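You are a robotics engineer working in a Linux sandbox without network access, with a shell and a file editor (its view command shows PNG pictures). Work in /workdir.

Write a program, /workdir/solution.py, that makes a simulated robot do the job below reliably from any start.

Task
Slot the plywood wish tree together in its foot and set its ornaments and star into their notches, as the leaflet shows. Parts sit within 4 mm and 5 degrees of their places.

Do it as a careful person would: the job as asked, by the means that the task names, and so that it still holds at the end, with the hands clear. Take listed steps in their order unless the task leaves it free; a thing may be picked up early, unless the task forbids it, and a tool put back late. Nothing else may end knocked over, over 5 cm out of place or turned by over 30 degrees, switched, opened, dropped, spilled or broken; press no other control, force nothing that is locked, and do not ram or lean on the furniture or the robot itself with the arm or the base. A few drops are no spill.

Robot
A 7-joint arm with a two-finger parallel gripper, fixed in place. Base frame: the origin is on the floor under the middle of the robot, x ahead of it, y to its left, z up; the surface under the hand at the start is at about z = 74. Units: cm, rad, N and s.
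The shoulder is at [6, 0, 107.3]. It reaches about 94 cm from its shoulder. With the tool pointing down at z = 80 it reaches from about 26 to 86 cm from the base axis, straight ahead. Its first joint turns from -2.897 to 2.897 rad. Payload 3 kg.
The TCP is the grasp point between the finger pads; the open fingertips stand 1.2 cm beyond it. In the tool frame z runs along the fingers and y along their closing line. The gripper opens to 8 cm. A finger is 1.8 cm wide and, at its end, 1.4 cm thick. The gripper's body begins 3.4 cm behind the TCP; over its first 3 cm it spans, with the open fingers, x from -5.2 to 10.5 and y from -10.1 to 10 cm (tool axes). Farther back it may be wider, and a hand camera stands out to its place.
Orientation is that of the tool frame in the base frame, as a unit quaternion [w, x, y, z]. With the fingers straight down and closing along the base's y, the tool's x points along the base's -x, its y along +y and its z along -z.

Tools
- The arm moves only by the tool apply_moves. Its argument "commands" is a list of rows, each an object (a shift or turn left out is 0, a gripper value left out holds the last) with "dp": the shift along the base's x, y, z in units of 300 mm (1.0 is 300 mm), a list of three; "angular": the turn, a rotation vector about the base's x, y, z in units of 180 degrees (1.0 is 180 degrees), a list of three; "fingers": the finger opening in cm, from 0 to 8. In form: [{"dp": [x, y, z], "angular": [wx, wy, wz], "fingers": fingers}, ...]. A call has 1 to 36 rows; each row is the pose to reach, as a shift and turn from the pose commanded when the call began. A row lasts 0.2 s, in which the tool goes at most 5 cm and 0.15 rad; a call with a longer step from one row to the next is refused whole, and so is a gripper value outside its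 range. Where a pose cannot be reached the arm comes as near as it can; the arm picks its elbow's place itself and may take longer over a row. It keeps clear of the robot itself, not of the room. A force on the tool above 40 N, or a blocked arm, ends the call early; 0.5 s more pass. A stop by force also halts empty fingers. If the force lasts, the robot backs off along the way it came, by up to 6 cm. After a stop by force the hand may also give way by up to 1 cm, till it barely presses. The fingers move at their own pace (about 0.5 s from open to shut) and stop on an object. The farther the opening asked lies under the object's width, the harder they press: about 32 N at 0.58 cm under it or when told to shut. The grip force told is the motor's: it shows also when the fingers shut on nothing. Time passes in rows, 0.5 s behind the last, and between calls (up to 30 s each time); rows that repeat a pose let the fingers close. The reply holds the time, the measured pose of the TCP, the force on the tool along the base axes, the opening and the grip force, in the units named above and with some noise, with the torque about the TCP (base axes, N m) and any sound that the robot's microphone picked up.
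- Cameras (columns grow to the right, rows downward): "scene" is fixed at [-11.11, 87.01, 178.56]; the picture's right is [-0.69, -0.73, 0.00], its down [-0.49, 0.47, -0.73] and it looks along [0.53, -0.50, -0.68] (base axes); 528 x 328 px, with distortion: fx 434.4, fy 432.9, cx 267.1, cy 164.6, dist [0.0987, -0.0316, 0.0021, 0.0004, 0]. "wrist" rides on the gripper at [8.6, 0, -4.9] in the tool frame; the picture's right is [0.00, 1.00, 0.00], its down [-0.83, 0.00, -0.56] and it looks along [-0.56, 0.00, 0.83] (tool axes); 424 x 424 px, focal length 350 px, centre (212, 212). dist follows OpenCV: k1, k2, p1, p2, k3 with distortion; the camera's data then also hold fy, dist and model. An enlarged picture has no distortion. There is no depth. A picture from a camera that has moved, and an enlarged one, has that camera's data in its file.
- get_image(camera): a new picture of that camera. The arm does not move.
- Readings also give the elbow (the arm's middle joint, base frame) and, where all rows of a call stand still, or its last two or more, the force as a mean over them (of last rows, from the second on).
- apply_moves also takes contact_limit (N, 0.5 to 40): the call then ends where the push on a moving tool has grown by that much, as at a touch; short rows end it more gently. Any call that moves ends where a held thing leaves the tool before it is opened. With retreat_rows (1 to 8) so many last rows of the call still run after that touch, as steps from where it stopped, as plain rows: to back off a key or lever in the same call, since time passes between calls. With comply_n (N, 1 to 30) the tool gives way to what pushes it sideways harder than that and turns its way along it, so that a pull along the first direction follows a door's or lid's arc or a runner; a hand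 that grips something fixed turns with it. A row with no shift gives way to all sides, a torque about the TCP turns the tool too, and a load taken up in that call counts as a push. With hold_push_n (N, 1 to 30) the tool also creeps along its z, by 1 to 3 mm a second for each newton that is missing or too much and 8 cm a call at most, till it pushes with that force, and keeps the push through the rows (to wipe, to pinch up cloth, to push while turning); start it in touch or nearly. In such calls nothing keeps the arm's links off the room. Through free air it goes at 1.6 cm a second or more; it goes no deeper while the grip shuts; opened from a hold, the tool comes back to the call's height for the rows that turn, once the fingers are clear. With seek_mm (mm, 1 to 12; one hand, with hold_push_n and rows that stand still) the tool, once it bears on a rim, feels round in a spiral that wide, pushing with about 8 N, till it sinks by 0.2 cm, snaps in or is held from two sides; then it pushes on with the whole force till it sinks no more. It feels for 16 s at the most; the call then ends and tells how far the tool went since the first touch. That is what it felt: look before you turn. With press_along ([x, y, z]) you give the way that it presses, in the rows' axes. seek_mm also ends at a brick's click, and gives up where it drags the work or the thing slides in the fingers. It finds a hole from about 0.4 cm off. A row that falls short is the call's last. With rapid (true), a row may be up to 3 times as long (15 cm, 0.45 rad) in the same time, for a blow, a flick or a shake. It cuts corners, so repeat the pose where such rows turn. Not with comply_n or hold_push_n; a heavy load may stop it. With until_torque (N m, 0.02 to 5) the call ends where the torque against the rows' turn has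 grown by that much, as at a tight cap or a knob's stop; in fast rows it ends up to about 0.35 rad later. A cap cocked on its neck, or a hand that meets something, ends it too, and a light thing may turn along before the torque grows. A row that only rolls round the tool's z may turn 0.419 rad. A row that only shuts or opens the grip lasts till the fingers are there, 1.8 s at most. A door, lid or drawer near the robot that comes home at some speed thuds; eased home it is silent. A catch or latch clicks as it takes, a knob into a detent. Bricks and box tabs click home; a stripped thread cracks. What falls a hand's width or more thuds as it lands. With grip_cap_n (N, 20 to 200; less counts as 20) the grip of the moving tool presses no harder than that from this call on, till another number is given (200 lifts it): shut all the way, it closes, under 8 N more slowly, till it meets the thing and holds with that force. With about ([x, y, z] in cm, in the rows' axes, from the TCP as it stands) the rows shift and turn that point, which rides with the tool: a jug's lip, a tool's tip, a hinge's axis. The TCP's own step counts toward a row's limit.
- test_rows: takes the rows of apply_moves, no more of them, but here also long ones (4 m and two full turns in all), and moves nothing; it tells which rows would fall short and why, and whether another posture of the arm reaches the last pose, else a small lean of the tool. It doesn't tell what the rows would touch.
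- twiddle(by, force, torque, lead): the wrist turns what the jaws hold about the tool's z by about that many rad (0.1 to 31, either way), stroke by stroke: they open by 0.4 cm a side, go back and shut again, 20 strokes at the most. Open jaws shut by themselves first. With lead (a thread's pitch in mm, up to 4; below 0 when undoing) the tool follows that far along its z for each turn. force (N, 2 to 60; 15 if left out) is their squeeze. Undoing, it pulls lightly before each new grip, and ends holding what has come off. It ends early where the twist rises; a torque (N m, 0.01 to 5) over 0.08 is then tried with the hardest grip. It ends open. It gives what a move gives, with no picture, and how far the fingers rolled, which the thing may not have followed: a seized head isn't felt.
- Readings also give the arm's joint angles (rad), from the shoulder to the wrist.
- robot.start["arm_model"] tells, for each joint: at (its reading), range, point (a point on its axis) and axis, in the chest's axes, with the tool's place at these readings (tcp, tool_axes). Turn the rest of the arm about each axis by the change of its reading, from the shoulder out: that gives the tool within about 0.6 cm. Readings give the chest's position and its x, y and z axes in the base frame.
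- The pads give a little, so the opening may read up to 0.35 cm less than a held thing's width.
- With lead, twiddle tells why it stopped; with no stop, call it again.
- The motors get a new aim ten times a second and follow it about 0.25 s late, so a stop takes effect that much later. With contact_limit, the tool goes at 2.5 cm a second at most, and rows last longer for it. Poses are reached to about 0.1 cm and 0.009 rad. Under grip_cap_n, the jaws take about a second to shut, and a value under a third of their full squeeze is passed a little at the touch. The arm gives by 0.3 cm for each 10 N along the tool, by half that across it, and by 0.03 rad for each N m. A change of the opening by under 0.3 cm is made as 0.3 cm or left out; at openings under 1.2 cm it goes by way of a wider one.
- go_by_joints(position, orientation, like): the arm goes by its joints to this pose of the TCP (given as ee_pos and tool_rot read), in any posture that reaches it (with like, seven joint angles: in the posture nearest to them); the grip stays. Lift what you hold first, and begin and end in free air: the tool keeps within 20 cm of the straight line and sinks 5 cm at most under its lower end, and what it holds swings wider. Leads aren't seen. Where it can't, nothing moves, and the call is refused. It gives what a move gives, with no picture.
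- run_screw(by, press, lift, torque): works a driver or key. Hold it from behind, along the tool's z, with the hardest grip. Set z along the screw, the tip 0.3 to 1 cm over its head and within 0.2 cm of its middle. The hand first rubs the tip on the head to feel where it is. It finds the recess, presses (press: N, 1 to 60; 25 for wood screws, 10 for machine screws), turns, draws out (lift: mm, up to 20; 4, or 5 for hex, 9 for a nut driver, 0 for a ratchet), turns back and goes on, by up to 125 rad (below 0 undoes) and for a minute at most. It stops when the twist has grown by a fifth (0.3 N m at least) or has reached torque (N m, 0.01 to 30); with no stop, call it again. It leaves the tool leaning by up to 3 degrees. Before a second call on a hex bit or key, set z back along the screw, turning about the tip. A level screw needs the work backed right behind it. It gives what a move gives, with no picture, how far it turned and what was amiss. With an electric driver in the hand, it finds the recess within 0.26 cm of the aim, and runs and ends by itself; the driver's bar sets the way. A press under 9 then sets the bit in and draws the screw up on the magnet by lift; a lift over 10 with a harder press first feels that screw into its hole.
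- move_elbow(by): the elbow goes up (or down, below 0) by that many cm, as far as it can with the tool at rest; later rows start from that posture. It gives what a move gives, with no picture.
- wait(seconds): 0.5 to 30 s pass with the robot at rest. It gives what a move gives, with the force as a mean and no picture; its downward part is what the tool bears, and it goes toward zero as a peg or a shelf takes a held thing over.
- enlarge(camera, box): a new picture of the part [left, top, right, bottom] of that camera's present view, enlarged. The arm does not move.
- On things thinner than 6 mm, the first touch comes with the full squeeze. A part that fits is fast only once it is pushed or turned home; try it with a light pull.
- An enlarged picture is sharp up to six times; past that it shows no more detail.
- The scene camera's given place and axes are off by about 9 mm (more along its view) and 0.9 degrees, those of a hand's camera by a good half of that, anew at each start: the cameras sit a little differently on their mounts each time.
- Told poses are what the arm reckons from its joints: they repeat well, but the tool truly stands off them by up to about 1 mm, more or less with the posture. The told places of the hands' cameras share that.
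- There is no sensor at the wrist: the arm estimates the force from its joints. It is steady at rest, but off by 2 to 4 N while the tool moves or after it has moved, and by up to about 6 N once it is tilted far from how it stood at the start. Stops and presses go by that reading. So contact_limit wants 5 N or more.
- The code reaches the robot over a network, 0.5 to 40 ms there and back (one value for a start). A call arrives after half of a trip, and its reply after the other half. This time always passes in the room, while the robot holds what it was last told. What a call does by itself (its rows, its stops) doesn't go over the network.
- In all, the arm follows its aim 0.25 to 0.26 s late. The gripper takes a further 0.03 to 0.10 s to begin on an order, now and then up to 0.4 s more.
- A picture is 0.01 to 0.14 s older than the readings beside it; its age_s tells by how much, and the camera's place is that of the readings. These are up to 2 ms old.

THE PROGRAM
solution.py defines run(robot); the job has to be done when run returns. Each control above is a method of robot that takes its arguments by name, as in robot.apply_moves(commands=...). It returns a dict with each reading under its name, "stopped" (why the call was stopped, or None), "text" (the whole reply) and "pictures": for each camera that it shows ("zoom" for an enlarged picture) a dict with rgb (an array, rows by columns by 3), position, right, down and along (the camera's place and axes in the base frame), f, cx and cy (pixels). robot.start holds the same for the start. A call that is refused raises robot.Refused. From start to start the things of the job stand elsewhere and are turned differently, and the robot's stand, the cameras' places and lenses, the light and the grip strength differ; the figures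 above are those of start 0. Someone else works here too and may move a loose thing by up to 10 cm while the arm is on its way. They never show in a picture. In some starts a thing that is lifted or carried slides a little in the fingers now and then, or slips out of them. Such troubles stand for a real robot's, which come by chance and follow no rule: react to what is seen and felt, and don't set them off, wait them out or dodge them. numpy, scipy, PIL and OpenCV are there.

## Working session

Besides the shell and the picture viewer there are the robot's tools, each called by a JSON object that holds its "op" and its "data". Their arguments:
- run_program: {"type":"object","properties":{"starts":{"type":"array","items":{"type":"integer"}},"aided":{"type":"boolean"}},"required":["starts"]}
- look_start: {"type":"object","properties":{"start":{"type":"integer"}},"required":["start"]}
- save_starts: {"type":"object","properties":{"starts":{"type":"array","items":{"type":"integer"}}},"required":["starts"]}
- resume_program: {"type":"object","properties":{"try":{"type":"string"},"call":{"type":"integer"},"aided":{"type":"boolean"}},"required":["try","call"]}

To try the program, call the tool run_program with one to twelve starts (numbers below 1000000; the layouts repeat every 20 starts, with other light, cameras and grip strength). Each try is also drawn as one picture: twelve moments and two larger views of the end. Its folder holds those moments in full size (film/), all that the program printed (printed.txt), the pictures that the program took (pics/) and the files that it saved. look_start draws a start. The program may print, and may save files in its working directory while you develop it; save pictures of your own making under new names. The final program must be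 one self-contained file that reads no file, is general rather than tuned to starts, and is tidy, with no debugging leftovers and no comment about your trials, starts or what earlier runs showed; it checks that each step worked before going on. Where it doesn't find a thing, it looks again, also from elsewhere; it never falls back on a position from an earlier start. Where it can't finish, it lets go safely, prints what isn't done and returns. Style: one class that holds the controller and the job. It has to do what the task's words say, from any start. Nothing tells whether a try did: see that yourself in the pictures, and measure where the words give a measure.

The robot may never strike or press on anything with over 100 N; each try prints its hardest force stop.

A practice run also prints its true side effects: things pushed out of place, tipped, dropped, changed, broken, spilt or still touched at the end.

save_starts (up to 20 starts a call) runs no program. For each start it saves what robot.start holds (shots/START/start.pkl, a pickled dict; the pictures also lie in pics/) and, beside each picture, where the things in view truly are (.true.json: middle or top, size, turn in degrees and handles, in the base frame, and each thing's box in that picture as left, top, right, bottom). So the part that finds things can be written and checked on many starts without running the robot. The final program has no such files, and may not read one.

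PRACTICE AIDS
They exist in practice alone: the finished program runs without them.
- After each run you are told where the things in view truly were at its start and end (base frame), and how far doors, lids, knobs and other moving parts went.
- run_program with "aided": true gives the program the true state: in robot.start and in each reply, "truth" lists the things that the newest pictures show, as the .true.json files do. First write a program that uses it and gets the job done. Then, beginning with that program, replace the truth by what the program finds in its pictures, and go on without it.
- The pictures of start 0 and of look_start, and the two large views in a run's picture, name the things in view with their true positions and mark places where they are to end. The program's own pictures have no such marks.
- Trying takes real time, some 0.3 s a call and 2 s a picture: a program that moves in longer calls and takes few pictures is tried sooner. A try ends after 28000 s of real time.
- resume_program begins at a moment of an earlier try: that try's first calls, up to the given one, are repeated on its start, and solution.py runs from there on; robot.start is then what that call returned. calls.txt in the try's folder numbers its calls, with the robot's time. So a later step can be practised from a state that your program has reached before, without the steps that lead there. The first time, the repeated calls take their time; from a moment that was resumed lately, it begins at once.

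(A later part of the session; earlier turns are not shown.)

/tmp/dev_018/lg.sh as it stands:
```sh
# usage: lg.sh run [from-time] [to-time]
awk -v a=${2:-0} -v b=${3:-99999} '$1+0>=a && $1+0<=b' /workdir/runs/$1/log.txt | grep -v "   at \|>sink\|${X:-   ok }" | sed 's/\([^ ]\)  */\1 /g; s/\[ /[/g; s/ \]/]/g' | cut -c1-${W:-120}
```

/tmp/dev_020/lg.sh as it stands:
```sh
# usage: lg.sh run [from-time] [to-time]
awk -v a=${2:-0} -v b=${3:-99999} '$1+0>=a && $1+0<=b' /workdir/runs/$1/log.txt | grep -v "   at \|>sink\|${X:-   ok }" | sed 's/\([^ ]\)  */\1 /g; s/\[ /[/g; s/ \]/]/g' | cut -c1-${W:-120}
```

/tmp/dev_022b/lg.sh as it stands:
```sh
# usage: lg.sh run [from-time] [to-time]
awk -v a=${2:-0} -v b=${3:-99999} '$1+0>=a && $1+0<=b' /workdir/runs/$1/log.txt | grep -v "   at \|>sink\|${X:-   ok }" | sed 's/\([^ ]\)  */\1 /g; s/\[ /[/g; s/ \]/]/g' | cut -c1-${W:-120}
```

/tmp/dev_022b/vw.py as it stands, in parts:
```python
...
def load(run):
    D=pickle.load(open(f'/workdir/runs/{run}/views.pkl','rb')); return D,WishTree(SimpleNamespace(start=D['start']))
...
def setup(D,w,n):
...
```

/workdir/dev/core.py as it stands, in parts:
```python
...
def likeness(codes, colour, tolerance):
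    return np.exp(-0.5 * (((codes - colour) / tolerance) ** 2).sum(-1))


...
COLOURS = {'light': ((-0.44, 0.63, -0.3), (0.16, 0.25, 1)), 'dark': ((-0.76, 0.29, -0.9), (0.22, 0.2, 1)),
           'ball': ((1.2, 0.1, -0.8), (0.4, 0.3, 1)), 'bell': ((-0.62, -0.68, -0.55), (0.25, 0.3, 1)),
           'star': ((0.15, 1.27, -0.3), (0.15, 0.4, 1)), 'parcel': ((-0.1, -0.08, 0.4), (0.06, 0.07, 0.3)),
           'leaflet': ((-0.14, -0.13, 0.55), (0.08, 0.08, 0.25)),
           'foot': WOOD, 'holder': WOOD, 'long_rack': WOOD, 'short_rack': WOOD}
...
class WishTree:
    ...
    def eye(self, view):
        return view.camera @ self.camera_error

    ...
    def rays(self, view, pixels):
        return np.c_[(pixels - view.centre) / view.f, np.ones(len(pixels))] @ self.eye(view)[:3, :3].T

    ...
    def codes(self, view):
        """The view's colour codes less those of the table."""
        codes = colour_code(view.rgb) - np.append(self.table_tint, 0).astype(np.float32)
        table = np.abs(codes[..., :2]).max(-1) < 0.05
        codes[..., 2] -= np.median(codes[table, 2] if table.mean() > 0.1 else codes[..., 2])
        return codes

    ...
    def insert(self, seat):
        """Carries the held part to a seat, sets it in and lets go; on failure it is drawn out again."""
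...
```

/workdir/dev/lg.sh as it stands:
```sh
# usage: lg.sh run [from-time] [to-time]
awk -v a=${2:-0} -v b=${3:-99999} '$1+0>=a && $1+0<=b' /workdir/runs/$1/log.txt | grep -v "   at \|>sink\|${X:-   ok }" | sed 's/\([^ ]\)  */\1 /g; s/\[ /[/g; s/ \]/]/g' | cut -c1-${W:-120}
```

```bash
cd /workdir; W=220 sh dev/lg.sh 023_start123 800 885; awk '$1+0>=830 && $1+0<=870' runs/023_start123/log.txt | grep "  at" | cut -c1-200 | tail -20
```

```text
 824 fit foot+ v114 0.84 [68.79 11.77 75.36] d0.27 r2.5
 824 <turn_tree 1.0
 824 >pick ball w4.2/50 
 847 >insert ball
 847 TEST would fall short: row 24, 25, 26, 27, 28, 29, 30 (row 24: joint 5, 6 at its end (1 is at the shoulder); short by 1.0 cm and 0.052 rad; another posture of the arm reaches the last pose)
 856 >unwind 
 856 TEST would fall short: row 2, 3, 4, 5, 6, 7, 8, 9, 10 (row 2: joint 5, 6 at its end (1 is at the shoulder); short by 1.8 cm and 0.052 rad; another posture of the arm reaches the last pose)
 856 TEST would fall short: row 3, 4, 5, 6, 7, 8, 9, 10, 11, 12 (row 3: joint 5, 6 at its end (1 is at the shoulder); short by 1.8 cm and 0.052 rad; another posture of the arm reaches the last pose)
 856 TEST would fall short: row 2, 3, 4, 5, 6, 7, 8 (row 2: joint 5, 6 at its end (1 is at the shoulder); short by 1.9 cm and 0.0 rad; another posture of the arm reaches the last pose)
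 856 TEST would fall short: row 3, 4, 5, 6, 7, 8, 9, 10 (row 3: joint 5, 6 at its end (1 is at the shoulder); short by 1.9 cm and 0.0 rad; another posture of the arm reaches the last pose)
 856 TEST would fall short: row 2, 3, 4, 5, 6, 7, 8 (row 2: joint 5, 6 at its end (1 is at the shoulder); short by 2.2 cm and 0.0 rad; another posture of the arm reaches the last pose)
 856 TEST would fall short: row 3, 4, 5, 6, 7, 8, 9, 10 (row 3: joint 5, 6 at its end (1 is at the shoulder); short by 2.2 cm and 0.0 rad; another posture of the arm reaches the last pose)
 856 TEST would fall short: row 2, 3, 4, 5, 6, 7, 8 (row 2: joint 5, 6 at its end (1 is at the shoulder); short by 1.9 cm and 0.0 rad; another posture of the arm reaches the last pose)
 856 TEST would fall short: row 3, 4, 5, 6, 7, 8, 9, 10 (row 3: joint 5, 6 at its end (1 is at the shoulder); short by 1.9 cm and 0.0 rad; another posture of the arm reaches the last pose)
 856 TEST would fall short: row 2, 3, 4, 5, 6, 7, 8 (row 2: joint 5, 6 at its end (1 is at the shoulder); short by 1.1 cm and 0.017 rad; another posture of the arm reaches the last pose)
 856 TEST would fall short: row 3, 4, 5, 6, 7, 8, 9, 10 (row 3: joint 5, 6 at its end (1 is at the shoulder); short by 1.1 cm and 0.017 rad; another posture of the arm reaches the last pose)
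 856 TEST would fall short: row 2, 3, 4, 5, 6, 7, 8 (row 2: joint 5, 6 at its end (1 is at the shoulder); short by 1.1 cm and 0.017 rad; another posture of the arm reaches the last pose)
 856 TEST would fall short: row 3, 4, 5, 6, 7, 8, 9, 10 (row 3: joint 5, 6 at its end (1 is at the shoulder); short by 1.1 cm and 0.017 rad; another posture of the arm reaches the last pose)
 856 TEST would fall short: row 2, 3, 4, 5, 6, 7, 8 (row 2: joint 5, 6 at its end (1 is at the shoulder); short by 1.1 cm and 0.017 rad; another posture of the arm reaches the last pose)
 856 TEST would fall short: row 3, 4, 5, 6, 7, 8, 9, 10 (row 3: joint 5, 6 at its end (1 is at the shoulder); short by 1.1 cm and 0.017 rad; another posture of the arm reaches the last pose)
 856 TEST would fall short: row 2, 3, 4, 5, 6, 7, 8 (row 2: joint 5, 6 at its end (1 is at the shoulder); short by 2.0 cm and 0.0 rad; another posture of the arm reaches the last pose)
 856 TEST would fall short: row 3, 4, 5, 6, 7, 8, 9, 10 (row 3: joint 5, 6 at its end (1 is at the shoulder); short by 2.0 cm and 0.0 rad; another posture of the arm reaches the last pose)
 856 TEST would fall short: row 2, 3, 4, 5, 6, 7, 8 (row 2: joint 5, 6 at its end (1 is at the shoulder); short by 2.2 cm and 0.0 rad; another posture of the arm reaches the last pose)
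 856 TEST would fall short: row 3, 4, 5, 6, 7, 8, 9, 10 (row 3: joint 5, 6 at its end (1 is at the shoulder); short by 2.2 cm and 0.0 rad; another posture of the arm reaches the last pose)
 856 TEST would fall short: row 2, 3, 4, 5, 6, 7, 8 (row 2: joint 5, 6 at its end (1 is at the shoulder); short by 2.2 cm and 0.017 rad; another posture of the arm reaches the last pose)
 856 TEST would fall short: row 3, 4, 5, 6, 7, 8, 9, 10 (row 3: joint 5, 6 at its end (1 is at the shoulder); short by 2.2 cm and 0.017 rad; another posture of the arm reaches the last pose)
 856 TEST would fall short: row 2, 3, 4 (row 2: joint 5, 6 at its end (1 is at the shoulder); short by 3.8 cm and 0.017 rad; another posture of the arm reaches the last pose)
 856 TEST would fall short: row 3, 4, 5, 6 (row 3: joint 5, 6 at its end (1 is at the shoulder); short by 3.8 cm and 0.017 rad; another posture of the arm reaches the last pose)
 856 TEST would fall short: row 2, 3, 4, 5 (row 2: joint 5, 6 at its end (1 is at the shoulder); short by 3.2 cm and 0.017 rad; another posture of the arm reaches the last pose)
 856 TEST would fall short: row 3, 4, 5, 6, 7 (row 3: joint 5, 6 at its end (1 is at the shoulder); short by 3.2 cm and 0.017 rad; another posture of the arm reaches the last pose)
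 856 TEST would fall short: row 2, 3, 4, 5 (row 2: joint 5, 6 at its end (1 is at the shoulder); short by 3.0 cm and 0.017 rad; another posture of the arm reaches the last pose)
 856 TEST would fall short: row 3, 4, 5, 6, 7 (row 3: joint 5, 6 at its end (1 is at the shoulder); short by 3.0 cm and 0.017 rad; another posture of the arm reaches the last pose)
 856 TEST would fall short: row 2, 3, 4, 5 (row 2: joint 5, 6 at its end (1 is at the shoulder); short by 1.1 cm and 0.017 rad; another posture of the arm reaches the last pose)
 856 TEST would fall short: row 3, 4, 5, 6, 7 (row 3: joint 5, 6 at its end (1 is at the shoulder); short by 1.1 cm and 0.017 rad; another posture of the arm reaches the last pose)
 856 TEST would fall short: row 3, 4, 5 (row 3: joint 5, 6 at its end (1 is at the shoulder); short by 3.7 cm and 0.017 rad; another posture of the arm reaches the last pose)
 856 TEST would fall short: row 4, 5, 6, 7 (row 4: joint 5, 6 at its end (1 is at the shoulder); short by 3.7 cm and 0.017 rad; another posture of the arm reaches the last pose)
 856 TEST would fall short: row 2, 3, 4, 5 (row 2: joint 5, 6 at its end (1 is at the shoulder); short by 1.1 cm and 0.017 rad; another posture of the arm reaches the last pose)
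 856 TEST would fall short: row 3, 4, 5, 6, 7 (row 3: joint 5, 6 at its end (1 is at the shoulder); short by 1.1 cm and 0.017 rad; another posture of the arm reaches the last pose)
 856 TEST would fall short: row 2, 3, 4, 5 (row 2: joint 5, 6 at its end (1 is at the shoulder); short by 3.1 cm and 0.017 rad; another posture of the arm reaches the last pose)
 856 TEST would fall short: row 3, 4, 5, 6, 7 (row 3: joint 5, 6 at its end (1 is at the shoulder); short by 3.1 cm and 0.017 rad; another posture of the arm reaches the last pose)
 856 TEST would fall short: row 2, 3, 4, 5 (row 2: joint 5, 6 at its end (1 is at the shoulder); short by 3.2 cm and 0.017 rad; another posture of the arm reaches the last pose)
 856 TEST would fall short: row 3, 4, 5, 6, 7 (row 3: joint 5, 6 at its end (1 is at the shoulder); short by 3.2 cm and 0.017 rad; another posture of the arm reaches the last pose)
 856 TEST would fall short: row 1, 2, 3, 4, 5 (row 1: joint 5, 6 at its end (1 is at the shoulder); short by 0.7 cm and 0.0 rad; another posture of the arm reaches the last pose)
 856 TEST would fall short: row 2, 3, 4, 5, 6, 7 (row 2: joint 5, 6 at its end (1 is at the shoulder); short by 0.7 cm and 0.0 rad; another posture of the arm reaches the last pose)
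 856 TEST would fall short: row 1, 2 (row 1: joint 5, 6 at its end (1 is at the shoulder); short by 1.2 cm and 0.017 rad; another posture of the arm reaches the last pose)
 856 TEST would fall short: row 2, 3, 4 (row 2: joint 5, 6 at its end (1 is at the shoulder); short by 1.2 cm and 0.017 rad; another posture of the arm reaches the last pose)
 856 TEST would fall short: row 1, 2, 3 (row 1: joint 5, 6 at its end (1 is at the shoulder); short by 1.1 cm and 0.017 rad; another posture of the arm reaches the last pose)
 856 TEST would fall short: row 2, 3, 4, 5 (row 2: joint 5, 6 at its end (1 is at the shoulder); short by 1.1 cm and 0.017 rad; another posture of the arm reaches the last pose)
 856 TEST would fall short: row 2, 3 (row 2: joint 5, 6 at its end (1 is at the shoulder); short by 3.7 cm and 0.017 rad; another posture of the arm reaches the last pose)
 856 TEST would fall short: row 3, 4, 5 (row 3: joint 5, 6 at its end (1 is at the shoulder); short by 3.7 cm and 0.017 rad; another posture of the arm reaches the last pose)
 860 TEST would fall short: row 7, 8, 9, 10, 11 (row 7: joint 5, 6 at its end (1 is at the shoulder); short by 3.0 cm and 0.052 rad; another posture of the arm reaches the last pose)
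 860 TEST would fall short: row 4, 5, 6, 7, 8, 9, 10, 11 (row 4: joint 5, 6 at its end (1 is at the shoulder); short by 2.4 cm and 0.052 rad; another posture of the arm reaches the last pose)
 860 TEST would fall short: row 3, 4, 5, 6, 7, 8, 9, 10, 11, 12, 13 (row 3: joint 5, 6 at its end (1 is at the shoulder); short by 2.0 cm and 0.052 rad; another posture of the arm reaches the last pose)
 860 TEST would fall short: row 1, 2, 3, 4, 5, 6, 7, 8, 9, 10, 11, 12, 13, 14, 15 (row 1: joint 5, 6 at its end (1 is at the shoulder); short by 1.0 cm and 0.0 rad; another posture of the arm reaches the last pose)
 860 TEST would fall short: row 2, 3, 4, 5, 6, 7, 8, 9, 10, 11, 12, 13, 14, 15, 16, 17, 18, 19, 20 (row 2: joint 5, 6 at its end (1 is at the shoulder); short by 2.9 cm and 0.017 rad; another posture of the arm reaches t
 860 TEST would fall short: row 2, 3, 4, 5, 6, 7, 8, 9, 10, 11, 12, 13, 14, 15, 16, 17, 18, 19, 20, 21, 22, 23, 24, 25 (row 2: joint 5, 6 at its end (1 is at the shoulder); short by 2.5 cm and 0.0 rad; another posture of
 860 TEST would fall short: row 13 (row 13: joint 5, 6 at its end (1 is at the shoulder); short by 1.0 cm and 0.017 rad; another posture of the arm reaches the last pose)
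 860 TEST would fall short: row 13 (row 13: joint 5, 6 at its end (1 is at the shoulder); short by 1.8 cm and 0.017 rad; another posture of the arm reaches the last pose)
 860 TEST would fall short: row 7, 8, 9, 10, 11, 12, 13 (row 7: joint 5, 6 at its end (1 is at the shoulder); short by 1.7 cm and 0.035 rad; another posture of the arm reaches the last pose)
 860 TEST would fall short: row 5, 6, 7, 8, 9, 10, 11, 12, 13, 14 (row 5: joint 5, 6 at its end (1 is at the shoulder); short by 2.2 cm and 0.07 rad; another posture of the arm reaches the last pose)
 860 >unwind 
 860 TEST would fall short: row 2, 3, 4, 5, 6, 7, 8, 9 (row 2: joint 5, 6 at its end (1 is at the shoulder); short by 2.0 cm and 0.07 rad; another posture of the arm reaches the last pose)
 860 TEST would fall short: row 3, 4, 5, 6, 7, 8, 9, 10, 11 (row 3: joint 5, 6 at its end (1 is at the shoulder); short by 2.0 cm and 0.07 rad; another posture of the arm reaches the last pose)
 860 TEST would fall short: row 2, 3, 4, 5, 6 (row 2: joint 5, 6 at its end (1 is at the shoulder); short by 2.5 cm and 0.0 rad; another posture of the arm reaches the last pose)
 860 TEST would fall short: row 3, 4, 5, 6, 7, 8 (row 3: joint 5, 6 at its end (1 is at the shoulder); short by 2.5 cm and 0.0 rad; another posture of the arm reaches the last pose)
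 860 TEST would fall short: row 2, 3, 4, 5, 6 (row 2: joint 5, 6 at its end (1 is at the shoulder); short by 2.9 cm and 0.017 rad; another posture of the arm reaches the last pose)
 860 TEST would fall short: row 3, 4, 5, 6, 7, 8 (row 3: joint 5, 6 at its end (1 is at the shoulder); short by 2.9 cm and 0.017 rad; another posture of the arm reaches the last pose)
 860 TEST would fall short: row 2, 3, 4, 5, 6 (row 2: joint 5, 6 at its end (1 is at the shoulder); short by 2.8 cm and 0.0 rad; another posture of the arm reaches the last pose)
 860 TEST would fall short: row 3, 4, 5, 6, 7, 8 (row 3: joint 5, 6 at its end (1 is at the shoulder); short by 2.8 cm and 0.0 rad; another posture of the arm reaches the last pose)
 860 TEST would fall short: row 2, 3, 4, 5, 6 (row 2: joint 5, 6 at its end (1 is at the shoulder); short by 2.0 cm and 0.017 rad; another posture of the arm reaches the last pose)
 860 TEST would fall short: row 3, 4, 5, 6, 7, 8 (row 3: joint 5, 6 at its end (1 is at the shoulder); short by 2.0 cm and 0.017 rad; another posture of the arm reaches the last pose)
 860 TEST would fall short: row 2, 3, 4, 5, 6 (row 2: joint 5, 6 at its end (1 is at the shoulder); short by 1.0 cm and 0.017 rad; another posture of the arm reaches the last pose)
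 860 TEST would fall short: row 3, 4, 5, 6, 7, 8 (row 3: joint 5, 6 at its end (1 is at the shoulder); short by 1.0 cm and 0.017 rad; another posture of the arm reaches the last pose)
 860 TEST would fall short: row 2, 3, 4, 5, 6 (row 2: joint 5, 6 at its end (1 is at the shoulder); short by 1.9 cm and 0.017 rad; another posture of the arm reaches the last pose)
 860 TEST would fall short: row 3, 4, 5, 6, 7, 8 (row 3: joint 5, 6 at its end (1 is at the shoulder); short by 1.9 cm and 0.017 rad; another posture of the arm reaches the last pose)
 860 TEST would fall short: row 2, 3, 4, 5, 6 (row 2: joint 5, 6 at its end (1 is at the shoulder); short by 2.6 cm and 0.0 rad; another posture of the arm reaches the last pose)
 860 TEST would fall short: row 3, 4, 5, 6, 7, 8 (row 3: joint 5, 6 at its end (1 is at the shoulder); short by 2.6 cm and 0.0 rad; another posture of the arm reaches the last pose)
 860 TEST would fall short: row 2, 3, 4, 5, 6 (row 2: joint 5, 6 at its end (1 is at the shoulder); short by 2.9 cm and 0.017 rad; another posture of the arm reaches the last pose)
 860 TEST would fall short: row 3, 4, 5, 6, 7, 8 (row 3: joint 5, 6 at its end (1 is at the shoulder); short by 2.9 cm and 0.017 rad; another posture of the arm reaches the last pose)
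 860 TEST would fall short: row 2, 3, 4, 5, 6 (row 2: joint 5, 6 at its end (1 is at the shoulder); short by 3.0 cm and 0.017 rad; another posture of the arm reaches the last pose)
 860 TEST would fall short: row 3, 4, 5, 6, 7, 8 (row 3: joint 5, 6 at its end (1 is at the shoulder); short by 3.0 cm and 0.017 rad; another posture of the arm reaches the last pose)
 860 TEST would fall short: row 2, 3 (row 2: joint 5, 6 at its end (1 is at the shoulder); short by 3.2 cm and 0.017 rad; another posture of the arm reaches the last pose)
 860 TEST would fall short: row 3, 4, 5 (row 3: joint 5, 6 at its end (1 is at the shoulder); short by 3.2 cm and 0.017 rad; another posture of the arm reaches the last pose)
 860 TEST would fall short: row 2, 3, 4 (row 2: joint 5, 6 at its end (1 is at the shoulder); short by 3.2 cm and 0.017 rad; another posture of the arm reaches the last pose)
 860 TEST would fall short: row 3, 4, 5, 6 (row 3: joint 5, 6 at its end (1 is at the shoulder); short by 3.2 cm and 0.017 rad; another posture of the arm reaches the last pose)
 860 TEST would fall short: row 2, 3, 4 (row 2: joint 5, 6 at its end (1 is at the shoulder); short by 3.0 cm and 0.0 rad; another posture of the arm reaches the last pose)
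 860 TEST would fall short: row 3, 4, 5, 6 (row 3: joint 5, 6 at its end (1 is at the shoulder); short by 3.0 cm and 0.0 rad; another posture of the arm reaches the last pose)
< truncated lines 88-239 >
..., 16, 17, 18, 19, 20, 21, 22, 23, 24, 25, 26, 27, 28, 29, 30 (row 10: joint 1, 5, 6 at its end (1 is at the shoulder); short by 1.3 cm and 0.07 rad; another posture o
 881 TEST would fall short: row 10, 11, 12, 13, 14, 15, 16, 17, 18, 19, 20, 21, 22, 23, 24, 25, 26, 27, 28, 29, 30 (row 10: joint 1, 5, 6 at its end (1 is at the shoulder); short by 1.0 cm and 0.07 rad; another posture o
 881 TEST would fall short: row 9, 10, 11, 12, 13, 14, 15, 16, 17, 18, 19, 20, 21, 22, 23, 24, 25, 26, 27, 28, 29, 30 (row 9: joint 5, 6 at its end (1 is at the shoulder); short by 1.5 cm and 0.157 rad; another posture o
 881 TEST would fall short: row 6, 7, 8, 9, 10, 11, 12, 13, 14, 15, 16, 17, 18, 19, 20, 21, 22, 23, 24, 25, 26, 27, 28, 29, 30 (row 6: joint 5, 6 at its end (1 is at the shoulder); short by 0.9 cm and 0.122 rad; another 
 881 TEST would fall short: row 5, 6, 7, 8, 9, 10, 11, 12, 13, 14, 15, 16, 17, 18, 19, 20, 21, 22, 23, 24, 25, 26, 27, 28, 29, 30 (row 5: joint 5, 6 at its end (1 is at the shoulder); short by 0.6 cm and 0.105 rad; anoth
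 881 TEST would fall short: row 1, 2, 3, 4, 5, 6, 7, 8, 9, 10, 11, 12, 13, 14, 15, 16, 17, 18, 19, 20, 21, 22, 23, 24, 25, 26, 27, 28, 29, 30 (row 1: joint 5, 6 at its end (1 is at the shoulder); short by 2.0 cm and 0.0 
 881 TEST would fall short: row 1, 2, 3, 4, 5, 6, 7, 8, 9, 10, 11, 12, 13, 14, 15, 16, 17, 18, 19, 20, 21, 22, 23, 24, 25, 26, 27, 28, 29, 30 (row 1: joint 5, 6 at its end (1 is at the shoulder); short by 1.3 cm and 0.0 
 881 TEST would fall short: row 12, 13, 14, 15, 16, 17, 18, 19, 20, 21, 22, 23, 24, 25, 26, 27, 28, 29, 30 (row 12: joint 1, 5 at its end (1 is at the shoulder); short by 1.2 cm and 0.07 rad; another posture of the arm r
 881 TEST would fall short: row 11, 12, 13, 14, 15, 16, 17, 18, 19, 20, 21, 22, 23, 24, 25, 26, 27, 28, 29, 30 (row 11: joint 1, 5, 6 at its end (1 is at the shoulder); short by 1.0 cm and 0.07 rad; another posture of th
 881 !! put_down found no free way for the arm
 881 >put_down
 881 TEST would fall short: row 9, 10, 11, 12, 13, 14, 15, 16, 17, 18, 19, 20, 21, 22, 23, 24, 25, 26 (row 9: joint 1, 5 at its end (1 is at the shoulder); short by 1.4 cm and 0.07 rad; another posture of the arm reaches
 881 TEST would fall short: row 10, 11, 12, 13, 14, 15, 16, 17, 18, 19, 20, 21, 22, 23, 24, 25, 26, 27, 28, 29, 30 (row 10: joint 1, 5, 6 at its end (1 is at the shoulder); short by 1.3 cm and 0.07 rad; another posture o
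 881 TEST would fall short: row 10, 11, 12, 13, 14, 15, 16, 17, 18, 19, 20, 21, 22, 23, 24, 25, 26, 27, 28, 29, 30 (row 10: joint 1, 5, 6 at its end (1 is at the shoulder); short by 1.0 cm and 0.07 rad; another posture o
 881 TEST would fall short: row 9, 10, 11, 12, 13, 14, 15, 16, 17, 18, 19, 20, 21, 22, 23, 24, 25, 26, 27, 28, 29, 30 (row 9: joint 5, 6 at its end (1 is at the shoulder); short by 1.5 cm and 0.157 rad; another posture o
 881 TEST would fall short: row 6, 7, 8, 9, 10, 11, 12, 13, 14, 15, 16, 17, 18, 19, 20, 21, 22, 23, 24, 25, 26, 27, 28, 29, 30 (row 6: joint 5, 6 at its end (1 is at the shoulder); short by 0.9 cm and 0.122 rad; another 
 881 TEST would fall short: row 5, 6, 7, 8, 9, 10, 11, 12, 13, 14, 15, 16, 17, 18, 19, 20, 21, 22, 23, 24, 25, 26, 27, 28, 29, 30 (row 5: joint 5, 6 at its end (1 is at the shoulder); short by 0.6 cm and 0.105 rad; anoth
 881 TEST would fall short: row 1, 2, 3, 4, 5, 6, 7, 8, 9, 10, 11, 12, 13, 14, 15, 16, 17, 18, 19, 20, 21, 22, 23, 24, 25, 26, 27, 28, 29, 30 (row 1: joint 5, 6 at its end (1 is at the shoulder); short by 2.0 cm and 0.0 
 881 TEST would fall short: row 1, 2, 3, 4, 5, 6, 7, 8, 9, 10, 11, 12, 13, 14, 15, 16, 17, 18, 19, 20, 21, 22, 23, 24, 25, 26, 27, 28, 29, 30 (row 1: joint 5, 6 at its end (1 is at the shoulder); short by 1.3 cm and 0.0 
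 881 TEST would fall short: row 12, 13, 14, 15, 16, 17, 18, 19, 20, 21, 22, 23, 24, 25, 26, 27, 28, 29, 30 (row 12: joint 1, 5 at its end (1 is at the shoulder); short by 1.2 cm and 0.07 rad; another posture of the arm r
 881 TEST would fall short: row 11, 12, 13, 14, 15, 16, 17, 18, 19, 20, 21, 22, 23, 24, 25, 26, 27, 28, 29, 30 (row 11: joint 1, 5, 6 at its end (1 is at the shoulder); short by 1.0 cm and 0.07 rad; another posture of th
 881 >unwind 
 881 TEST would fall short: row 1, 2, 3, 4, 5, 6, 7, 8, 9 (row 1: joint 5, 6 at its end (1 is at the shoulder); short by 0.5 cm and 0.017 rad; another posture of the arm reaches the last pose)
 881 TEST would fall short: row 2, 3, 4, 5, 6, 7, 8, 9, 10, 11 (row 2: joint 5, 6 at its end (1 is at the shoulder); short by 0.5 cm and 0.017 rad; another posture of the arm reaches the last pose)
 881 TEST would fall short: row 1, 2, 3, 4 (row 1: joint 5, 6 at its end (1 is at the shoulder); short by 1.3 cm and 0.0 rad; another posture of the arm reaches the last pose)
 881 TEST would fall short: row 2, 3, 4, 5, 6 (row 2: joint 5, 6 at its end (1 is at the shoulder); short by 1.3 cm and 0.0 rad; another posture of the arm reaches the last pose)
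 881 TEST would fall short: row 1, 2, 3, 4 (row 1: joint 5, 6 at its end (1 is at the shoulder); short by 1.5 cm and 0.0 rad; another posture of the arm reaches the last pose)
 881 TEST would fall short: row 2, 3, 4, 5, 6 (row 2: joint 5, 6 at its end (1 is at the shoulder); short by 1.5 cm and 0.0 rad; another posture of the arm reaches the last pose)
 881 TEST would fall short: row 1, 2, 3, 4 (row 1: joint 5, 6 at its end (1 is at the shoulder); short by 0.9 cm and 0.017 rad; another posture of the arm reaches the last pose)
 881 TEST would fall short: row 2, 3, 4, 5, 6 (row 2: joint 5, 6 at its end (1 is at the shoulder); short by 0.9 cm and 0.017 rad; another posture of the arm reaches the last pose)
 881 TEST would fall short: row 1, 2, 3, 4 (row 1: joint 5, 6 at its end (1 is at the shoulder); short by 0.8 cm and 0.017 rad; another posture of the arm reaches the last pose)
 881 TEST would fall short: row 2, 3, 4, 5, 6 (row 2: joint 5, 6 at its end (1 is at the shoulder); short by 0.8 cm and 0.017 rad; another posture of the arm reaches the last pose)
 881 TEST would fall short: row 2, 3, 4 (row 2: joint 5, 6 at its end (1 is at the shoulder); short by 3.6 cm and 0.017 rad; another posture of the arm reaches the last pose)
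 881 TEST would fall short: row 3, 4, 5, 6 (row 3: joint 5, 6 at its end (1 is at the shoulder); short by 3.6 cm and 0.017 rad; another posture of the arm reaches the last pose)
 881 TEST would fall short: row 1, 2, 3, 4 (row 1: joint 5, 6 at its end (1 is at the shoulder); short by 0.8 cm and 0.017 rad; another posture of the arm reaches the last pose)
 881 TEST would fall short: row 2, 3, 4, 5, 6 (row 2: joint 5, 6 at its end (1 is at the shoulder); short by 0.8 cm and 0.017 rad; another posture of the arm reaches the last pose)
 881 TEST would fall short: row 1, 2, 3, 4 (row 1: joint 5, 6 at its end (1 is at the shoulder); short by 0.9 cm and 0.017 rad; another posture of the arm reaches the last pose)
 881 TEST would fall short: row 2, 3, 4, 5, 6 (row 2: joint 5, 6 at its end (1 is at the shoulder); short by 0.9 cm and 0.017 rad; another posture of the arm reaches the last pose)
 881 TEST would fall short: row 1, 2, 3, 4 (row 1: joint 5, 6 at its end (1 is at the shoulder); short by 1.5 cm and 0.0 rad; another posture of the arm reaches the last pose)
 881 TEST would fall short: row 2, 3, 4, 5, 6 (row 2: joint 5, 6 at its end (1 is at the shoulder); short by 1.5 cm and 0.0 rad; another posture of the arm reaches the last pose)
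 881 TEST would fall short: row 1, 2, 3, 4 (row 1: joint 5, 6 at its end (1 is at the shoulder); short by 1.5 cm and 0.0 rad; another posture of the arm reaches the last pose)
 881 TEST would fall short: row 2, 3, 4, 5, 6 (row 2: joint 5, 6 at its end (1 is at the shoulder); short by 1.5 cm and 0.0 rad; another posture of the arm reaches the last pose)
 885 TEST would fall short: row 9, 10, 11, 12, 13, 14, 15, 16, 17, 18, 19, 20, 21, 22, 23, 24, 25, 26 (row 9: joint 1, 5 at its end (1 is at the shoulder); short by 1.4 cm and 0.07 rad; another posture of the arm reaches
 885 TEST would fall short: row 10, 11, 12, 13, 14, 15, 16, 17, 18, 19, 20, 21, 22, 23, 24, 25, 26, 27, 28, 29, 30 (row 10: joint 1, 5, 6 at its end (1 is at the shoulder); short by 1.3 cm and 0.07 rad; another posture o
 885 TEST would fall short: row 10, 11, 12, 13, 14, 15, 16, 17, 18, 19, 20, 21, 22, 23, 24, 25, 26, 27, 28, 29, 30 (row 10: joint 1, 5, 6 at its end (1 is at the shoulder); short by 1.0 cm and 0.07 rad; another posture o
 885 TEST would fall short: row 9, 10, 11, 12, 13, 14, 15, 16, 17, 18, 19, 20, 21, 22, 23, 24, 25, 26, 27, 28, 29, 30 (row 9: joint 5, 6 at its end (1 is at the shoulder); short by 1.5 cm and 0.157 rad; another posture o
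 885 TEST would fall short: row 6, 7, 8, 9, 10, 11, 12, 13, 14, 15, 16, 17, 18, 19, 20, 21, 22, 23, 24, 25, 26, 27, 28, 29, 30 (row 6: joint 5, 6 at its end (1 is at the shoulder); short by 0.9 cm and 0.122 rad; another 
 885 TEST would fall short: row 5, 6, 7, 8, 9, 10, 11, 12, 13, 14, 15, 16, 17, 18, 19, 20, 21, 22, 23, 24, 25, 26, 27, 28, 29, 30 (row 5: joint 5, 6 at its end (1 is at the shoulder); short by 0.6 cm and 0.105 rad; anoth
 885 TEST would fall short: row 1, 2, 3, 4, 5, 6, 7, 8, 9, 10, 11, 12, 13, 14, 15, 16, 17, 18, 19, 20, 21, 22, 23, 24, 25, 26, 27, 28, 29, 30 (row 1: joint 5, 6 at its end (1 is at the shoulder); short by 2.0 cm and 0.0 
 885 TEST would fall short: row 1, 2, 3, 4, 5, 6, 7, 8, 9, 10, 11, 12, 13, 14, 15, 16, 17, 18, 19, 20, 21, 22, 23, 24, 25, 26, 27, 28, 29, 30 (row 1: joint 5, 6 at its end (1 is at the shoulder); short by 1.3 cm and 0.0 
 885 TEST would fall short: row 12, 13, 14, 15, 16, 17, 18, 19, 20, 21, 22, 23, 24, 25, 26, 27, 28, 29, 30 (row 12: joint 1, 5 at its end (1 is at the shoulder); short by 1.2 cm and 0.07 rad; another posture of the arm r
 885 TEST would fall short: row 11, 12, 13, 14, 15, 16, 17, 18, 19, 20, 21, 22, 23, 24, 25, 26, 27, 28, 29, 30 (row 11: joint 1, 5, 6 at its end (1 is at the shoulder); short by 1.0 cm and 0.07 rad; another posture of th
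 885 >unwind 
 885 TEST would fall short: row 1, 2, 3, 4, 5, 6, 7, 8, 9 (row 1: joint 5, 6 at its end (1 is at the shoulder); short by 0.5 cm and 0.017 rad; another posture of the arm reaches the last pose)
 885 TEST would fall short: row 2, 3, 4, 5, 6, 7, 8, 9, 10, 11 (row 2: joint 5, 6 at its end (1 is at the shoulder); short by 0.5 cm and 0.017 rad; another posture of the arm reaches the last pose)
 885 TEST would fall short: row 1, 2, 3, 4 (row 1: joint 5, 6 at its end (1 is at the shoulder); short by 1.3 cm and 0.0 rad; another posture of the arm reaches the last pose)
 885 TEST would fall short: row 2, 3, 4, 5, 6 (row 2: joint 5, 6 at its end (1 is at the shoulder); short by 1.3 cm and 0.0 rad; another posture of the arm reaches the last pose)
 885 TEST would fall short: row 1, 2, 3, 4 (row 1: joint 5, 6 at its end (1 is at the shoulder); short by 1.5 cm and 0.0 rad; another posture of the arm reaches the last pose)
 885 TEST would fall short: row 2, 3, 4, 5, 6 (row 2: joint 5, 6 at its end (1 is at the shoulder); short by 1.5 cm and 0.0 rad; another posture of the arm reaches the last pose)
 885 TEST would fall short: row 1, 2, 3, 4 (row 1: joint 5, 6 at its end (1 is at the shoulder); short by 0.9 cm and 0.017 rad; another posture of the arm reaches the last pose)
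 885 TEST would fall short: row 2, 3, 4, 5, 6 (row 2: joint 5, 6 at its end (1 is at the shoulder); short by 0.9 cm and 0.017 rad; another posture of the arm reaches the last pose)
 885 TEST would fall short: row 1, 2, 3, 4 (row 1: joint 5, 6 at its end (1 is at the shoulder); short by 0.8 cm and 0.017 rad; another posture of the arm reaches the last pose)
 885 TEST would fall short: row 2, 3, 4, 5, 6 (row 2: joint 5, 6 at its end (1 is at the shoulder); short by 0.8 cm and 0.017 rad; another posture of the arm reaches the last pose)
 885 TEST would fall short: row 2, 3, 4 (row 2: joint 5, 6 at its end (1 is at the shoulder); short by 3.6 cm and 0.017 rad; another posture of the arm reaches the last pose)
 885 TEST would fall short: row 3, 4, 5, 6 (row 3: joint 5, 6 at its end (1 is at the shoulder); short by 3.6 cm and 0.017 rad; another posture of the arm reaches the last pose)
 885 TEST would fall short: row 1, 2, 3, 4 (row 1: joint 5, 6 at its end (1 is at the shoulder); short by 0.8 cm and 0.017 rad; another posture of the arm reaches the last pose)
 885 TEST would fall short: row 2, 3, 4, 5, 6 (row 2: joint 5, 6 at its end (1 is at the shoulder); short by 0.8 cm and 0.017 rad; another posture of the arm reaches the last pose)
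 885 TEST would fall short: row 1, 2, 3, 4 (row 1: joint 5, 6 at its end (1 is at the shoulder); short by 0.9 cm and 0.017 rad; another posture of the arm reaches the last pose)
 885 TEST would fall short: row 2, 3, 4, 5, 6 (row 2: joint 5, 6 at its end (1 is at the shoulder); short by 0.9 cm and 0.017 rad; another posture of the arm reaches the last pose)
 885 TEST would fall short: row 1, 2, 3, 4 (row 1: joint 5, 6 at its end (1 is at the shoulder); short by 1.5 cm and 0.0 rad; another posture of the arm reaches the last pose)
 885 TEST would fall short: row 2, 3, 4, 5, 6 (row 2: joint 5, 6 at its end (1 is at the shoulder); short by 1.5 cm and 0.0 rad; another posture of the arm reaches the last pose)
 885 TEST would fall short: row 1, 2, 3, 4 (row 1: joint 5, 6 at its end (1 is at the shoulder); short by 1.5 cm and 0.0 rad; another posture of the arm reaches the last pose)
 885 TEST would fall short: row 2, 3, 4, 5, 6 (row 2: joint 5, 6 at its end (1 is at the shoulder); short by 1.5 cm and 0.0 rad; another posture of the arm reaches the last pose)
 836     at [39.11 32.33 78.63] e [-0.06 -0.01  0.05] [0 0 0] F [-1.0, -0.6, 2.3] w 5.15 q [ 1.78  0.65 -0.92  2.37 -2.11  0.1  -0.  ] 
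 837     at [39.7  32.34 77.98] e [-0.05 -0.06  0.04] [ 0  0 -1] F [-2.7, -0.7, 1.8] w 5.15 
 838     at [40.86 32.41 76.56] e [-0.05 -0.03  0.  ] [1 0 2] F [-1.6, -1.4, 2.3] w 5.15 
 840     at [41.67 32.47 76.01] e [-0.05 -0.03  0.07] [ 1 -2  2] F [-2.3, -0.8, 1.8] w 5.15 
 842     at [41.65 32.48 75.51] e [-0.07 -0.02  0.17] [ 0 -2  4] F [-2.5, 0.0, 4.9] w 5.13 q [ 1.59  0.71 -0.76  2.27 -2.21  0.14  0.07] 
 843     at [41.65 32.46 75.61] e [-0.07 -0.04  0.04] [1 0 2] F [-1.8, -1.2, 1.2] w 5.15 
 845     at [41.65 32.46 75.61] e [-0.07 -0.04  0.04] [1 0 2] F [-1.8, -1.1, 1.4] w 4.05 
 847     at [41.7  32.45 78.1 ] e [-0.02 -0.05  0.03] [1 0 2] F [-0.6, -1.8, 0.7] w 4.05 q [ 1.66  0.67 -0.85  2.3  -2.16  0.1  -0.  ] 
 856     at [61.01  6.57 99.73] e [-3.1   4.06 15.5 ] [-202 -221  144] F [-2.1, -0.8, 1.5] w 4.05 q [ 2.12 -0.69 -2.09  1.84 -2.86 -0.57  1.36] 
 860      at [ 61.02  12.58 103.92] e [0.01 0.01 0.01] [-1 -1  0] F [-1.5, -2.5, 2.2] w 4.05 
 864      at [ 56.67  16.84 109.81] e [-0.1   0.03 -0.1 ] [ 2 -3 -4] F [0.1, -1.2, 2.0] w 4.05 
 869      at [ 56.67  16.83 109.8 ] e [-0.1   0.02 -0.11] [ 2 -3 -4] F [0.0, -1.2, 1.9] w 4.05 
```

```bash
cd /workdir; sed -i 's/grep -v "   at \\|>sink/grep -v "   at \\|TEST\\|>sink/' dev/lg.sh; cat dev/lg.sh; ls runs/023_start123; grep -n "go_by" runs/023_start123/calls.txt | head -5 | cut -c1-400; grep -h "go_by" runs/02*/calls.txt | wc -l; awk '$1+0>=815 && $1+0<=837' runs/023_start123/log.txt | grep "  at" | cut -c1-200 | tail; python3 - <<'E'
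import pickle
D=pickle.load(open('/workdir/runs/023_start123/views.pkl','rb'))
print(D['start']['arm_model'])
E
```

```text
# usage: lg.sh run [from-time] [to-time]
awk -v a=${2:-0} -v b=${3:-99999} '$1+0>=a && $1+0<=b' /workdir/runs/$1/log.txt | grep -v "   at \|TEST\|>sink\|${X:-   ok }" | sed 's/\([^ ]\)  */\1 /g; s/\[ /[/g; s/ \]/]/g' | cut -c1-${W:-120}
calls.txt
film
film.png
log.txt
pics
printed.txt
solution.py
views.pkl
22
 815     at [68.98 11.72 93.27] e [-0.06  0.    0.08] [-3  0 13] F [-1.3, -0.9, 3.5] w 0.6 q [ 2.55 -0.64 -2.25  1.81 -0.59  0.99  1.05] 
 816     at [68.96 11.69 93.25] e [-0.08 -0.03  0.06] [-3  0  5] F [-1.5, -0.9, 0.7] w 2.39 
 818     at [68.97 11.67 97.25] e [-0.09 -0.04  0.06] [-3  0  5] F [-0.4, -0.7, -0.3] w 2.39 q [ 2.51 -0.59 -2.19  1.79 -0.55  1.05  1.03] 
 823     at [54.88  7.82 99.6 ] e [-0.05 -0.04  0.02] [ 0 -1  5] F [-1.3, -1.3, 1.7] w 2.39 q [ 1.31 -0.39 -1.2   2.53 -0.63  0.53  0.32] 
 824     at [54.88  7.82 99.61] e [-0.05 -0.04  0.03] [ 0 -1  5] F [-1.4, -1.2, 1.9] w 7.96 
 836     at [39.11 32.33 78.63] e [-0.06 -0.01  0.05] [0 0 0] F [-1.0, -0.6, 2.3] w 5.15 q [ 1.78  0.65 -0.92  2.37 -2.11  0.1  -0.  ] 
 837     at [39.7  32.34 77.98] e [-0.05 -0.06  0.04] [ 0  0 -1] F [-2.7, -0.7, 1.8] w 5.15 
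{'at': [0.64734, -0.29426, 0.00401, 2.46912, 0.00122, 0.96744, 0.64996], 'range': [[-2.86234, 2.86234], [-1.72788, 1.72788], [-2.86234, 2.86234], [0.10472, 3.03687], [-2.86234, 2.86234], [-0.57596, 3.12414], [-3.64774, 2.07694]], 'point': [[6.0, 0.0, 0.0], [6.0, 0.0, 0.0], [-1.31, -5.53, 30.24], [4.97, -0.74, 32.63], [33.84, 21.24, 17.61], [33.84, 21.24, 17.61], [40.84, 26.57, 6.9]], 'axis': [[0.0, 0.0, 1.0], [-0.6031, 0.7977, 0.0], [-0.2313, -0.1749, 0.957], [-0.6061, 0.7954, -0.0012], [0.655, 0.4983, -0.568], [-0.6056, 0.7958, -0.0001], [-0.0006, -0.0006, -1.0]], 'slides': [False, False, False, False, False, False, False], 'tcp': [40.83, 26.56, -3.1], 'tool_axes': [[-1.0, -0.0006, 0.0006], [-0.0006, 1.0, -0.0006], [-0.0006, -0.0006, -1.0]]}
```

View /workdir/dev/m.png

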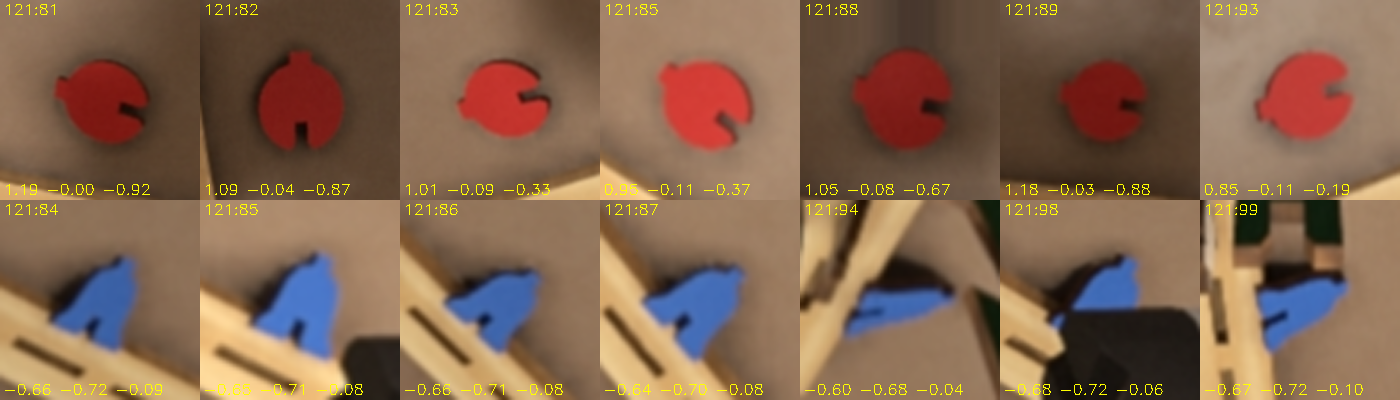

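View /workdir/runs/023_start121/film.png

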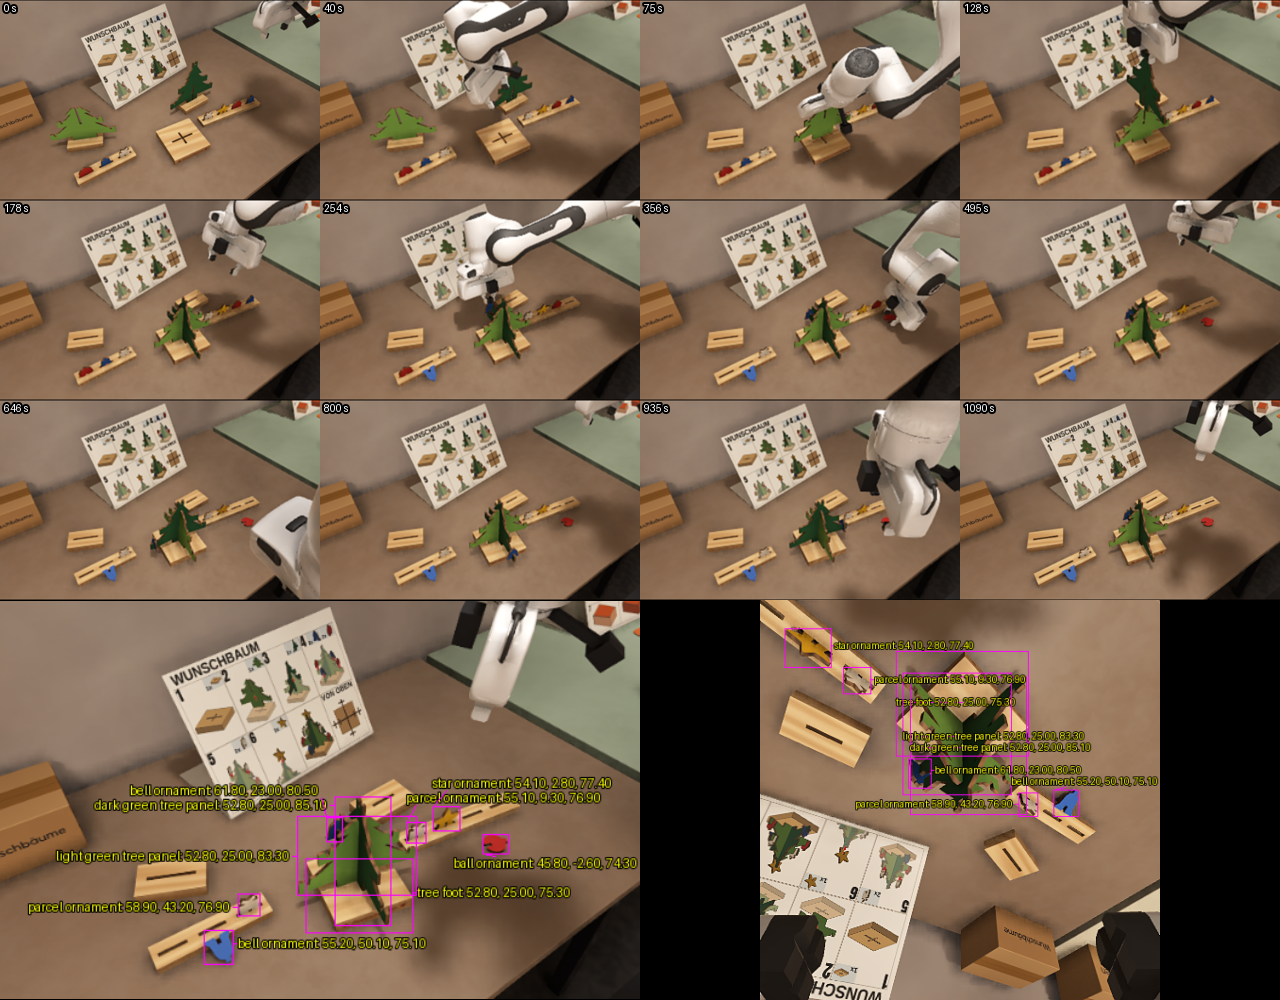

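```bash
cd /workdir; awk '$1+0>=398 && $1+0<=430' runs/023_start121/log.txt | cut -c1-200 | tail -22; grep -i "thud\|sound\|click" runs/023_start121/calls.txt | head; head -3 runs/023_start121/calls.txt | cut -c1-300; grep -n "go_by" runs/02*/calls.txt | head -3 | cut -c1-300
```

```text
 398    fit ball v76 0.99 [46.32 -0.34 74.36] d0.36 r0.7
 398      ok ball v76 0.99 [46.32 -0.34 74.36] d0.12 r1.0
 398      ok ball v76 0.99 [46.32 -0.34 74.36] d0.07 r0.5
 398  >pick ball w1.0/18 
 411     at [54.75 -3.88 83.83] e [ 0.06 -0.03  0.07] [-2  4 -1] F [-0.4, 2.8, -2.0] w 2.18 q [-0.59  0.42  0.5   2.18 -0.22  0.93 -2.91] 
 411     ok ball v78 1.00 [53.11 -3.68 74.74] d0.14 r0.7
 412     at [54.42 -3.93 82.84] e [ 0.02 -0.05  0.04] [0 0 1] F [-1.6, 1.6, -2.0] w 2.18 
 414     at [53.83 -3.8  81.13] e [-0.02 -0.01  0.04] [0 0 1] F [-1.4, 2.4, -2.1] w 2.18 
 415     at [53.54 -3.73 80.  ] e [ 0.04 -0.    0.05] [0 0 1] F [0.1, 3.5, -1.8] w 2.18 
 417     at [53.54 -3.73 80.  ] e [ 0.04 -0.    0.05] [0 0 1] F [0.1, 3.6, -1.7] w 0.9 
 419     at [53.46 -3.77 82.48] e [-0.04 -0.04  0.03] [0 0 1] F [-1.1, 2.0, -1.6] w 0.9 q [-0.59  0.42  0.5   2.24 -0.24  0.86 -2.91] 
 419     ok ball v79 0.94 [53.03 -3.63 77.17] d0.06 r0.3
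 419  >insert ball
 425     at [51.92 10.43 88.99] e [ 0.43 -3.54  1.65] [-55 -11 303] F [-0.4, 1.2, -1.8] w 0.0 q [-0.45  0.12  0.62  2.49  0.35  0.57 -1.88] 
 425   !! insert the ball slipped out of the fingers
 425  >search 
 425   >search_seat ball
 427      at [51.54  7.19 92.71] e [-0.07  0.03  0.03] [ 0 -4 -1] F [0.4, 2.4, 1.0] w 0.0 
 429      at [51.54  7.19 92.71] e [-0.07  0.03  0.03] [ 0 -4 -1] F [0.3, 2.5, 1.0] w 7.99 
 429    fit ball v80 0.00 [51.49 14.42 78.25] d0.00 r0.0
 429    fit ball v80 0.00 [51.49 14.42 79.65] d0.00 r0.0
 429    fit ball v80 0.00 [51.49 14.42 81.05] d0.00 r0.0
1 1.7 s apply_moves
2 1.7 s test_rows
3 3.4 s apply_moves
runs/020_start106/calls.txt:355:355 455.3 s go_by_joints
runs/020_start117/calls.txt:211:211 250.6 s go_by_joints
runs/020_start117/calls.txt:261:261 316.2 s go_by_joints
```

```bash
cd /workdir; python3 - <<'E'
import sys; sys.path.insert(0,'dev')
from vw import *
D,w=load('023_start121'); ims=[]
for n in range(81,len(D['views'])):
    v,_=setup(D,w,n); c=w.codes(v); m=cv2.blur(likeness(c,*COLOURS['ball']).astype('f4'),(3,3))>0.5
    k,lab,st,cen=cv2.connectedComponentsWithStats(m.astype('u1'))
    for s,p in zip(st[1:],cen[1:]):
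        r=w.rays(v,p[None])[0]; e=w.eye(v)[:3,3]; g=e+r*(74.5-e[2])/r[2]
        if s[4]>12 and np.linalg.norm(g[:2]-(45.8,-2.6))>4:
            im=cv2.getRectSubPix(v.rgb,(80,80),tuple(p)).astype('u1'); im=np.ascontiguousarray(cv2.resize(im,(150,150))[...,::-1]); cv2.putText(im,'%d %d,%d'%(n,g[0],g[1]),(3,14),0,.5,(0,255,255),1); ims.append(im)
print(len(ims)); ims=ims[:40]
while len(ims)%10: ims.append(ims[0]*0)
cv2.imwrite('dev/m.png',np.vstack([np.hstack(ims[k:k+10]) for k in range(0,len(ims),10)]))
E
```

```text
8
```

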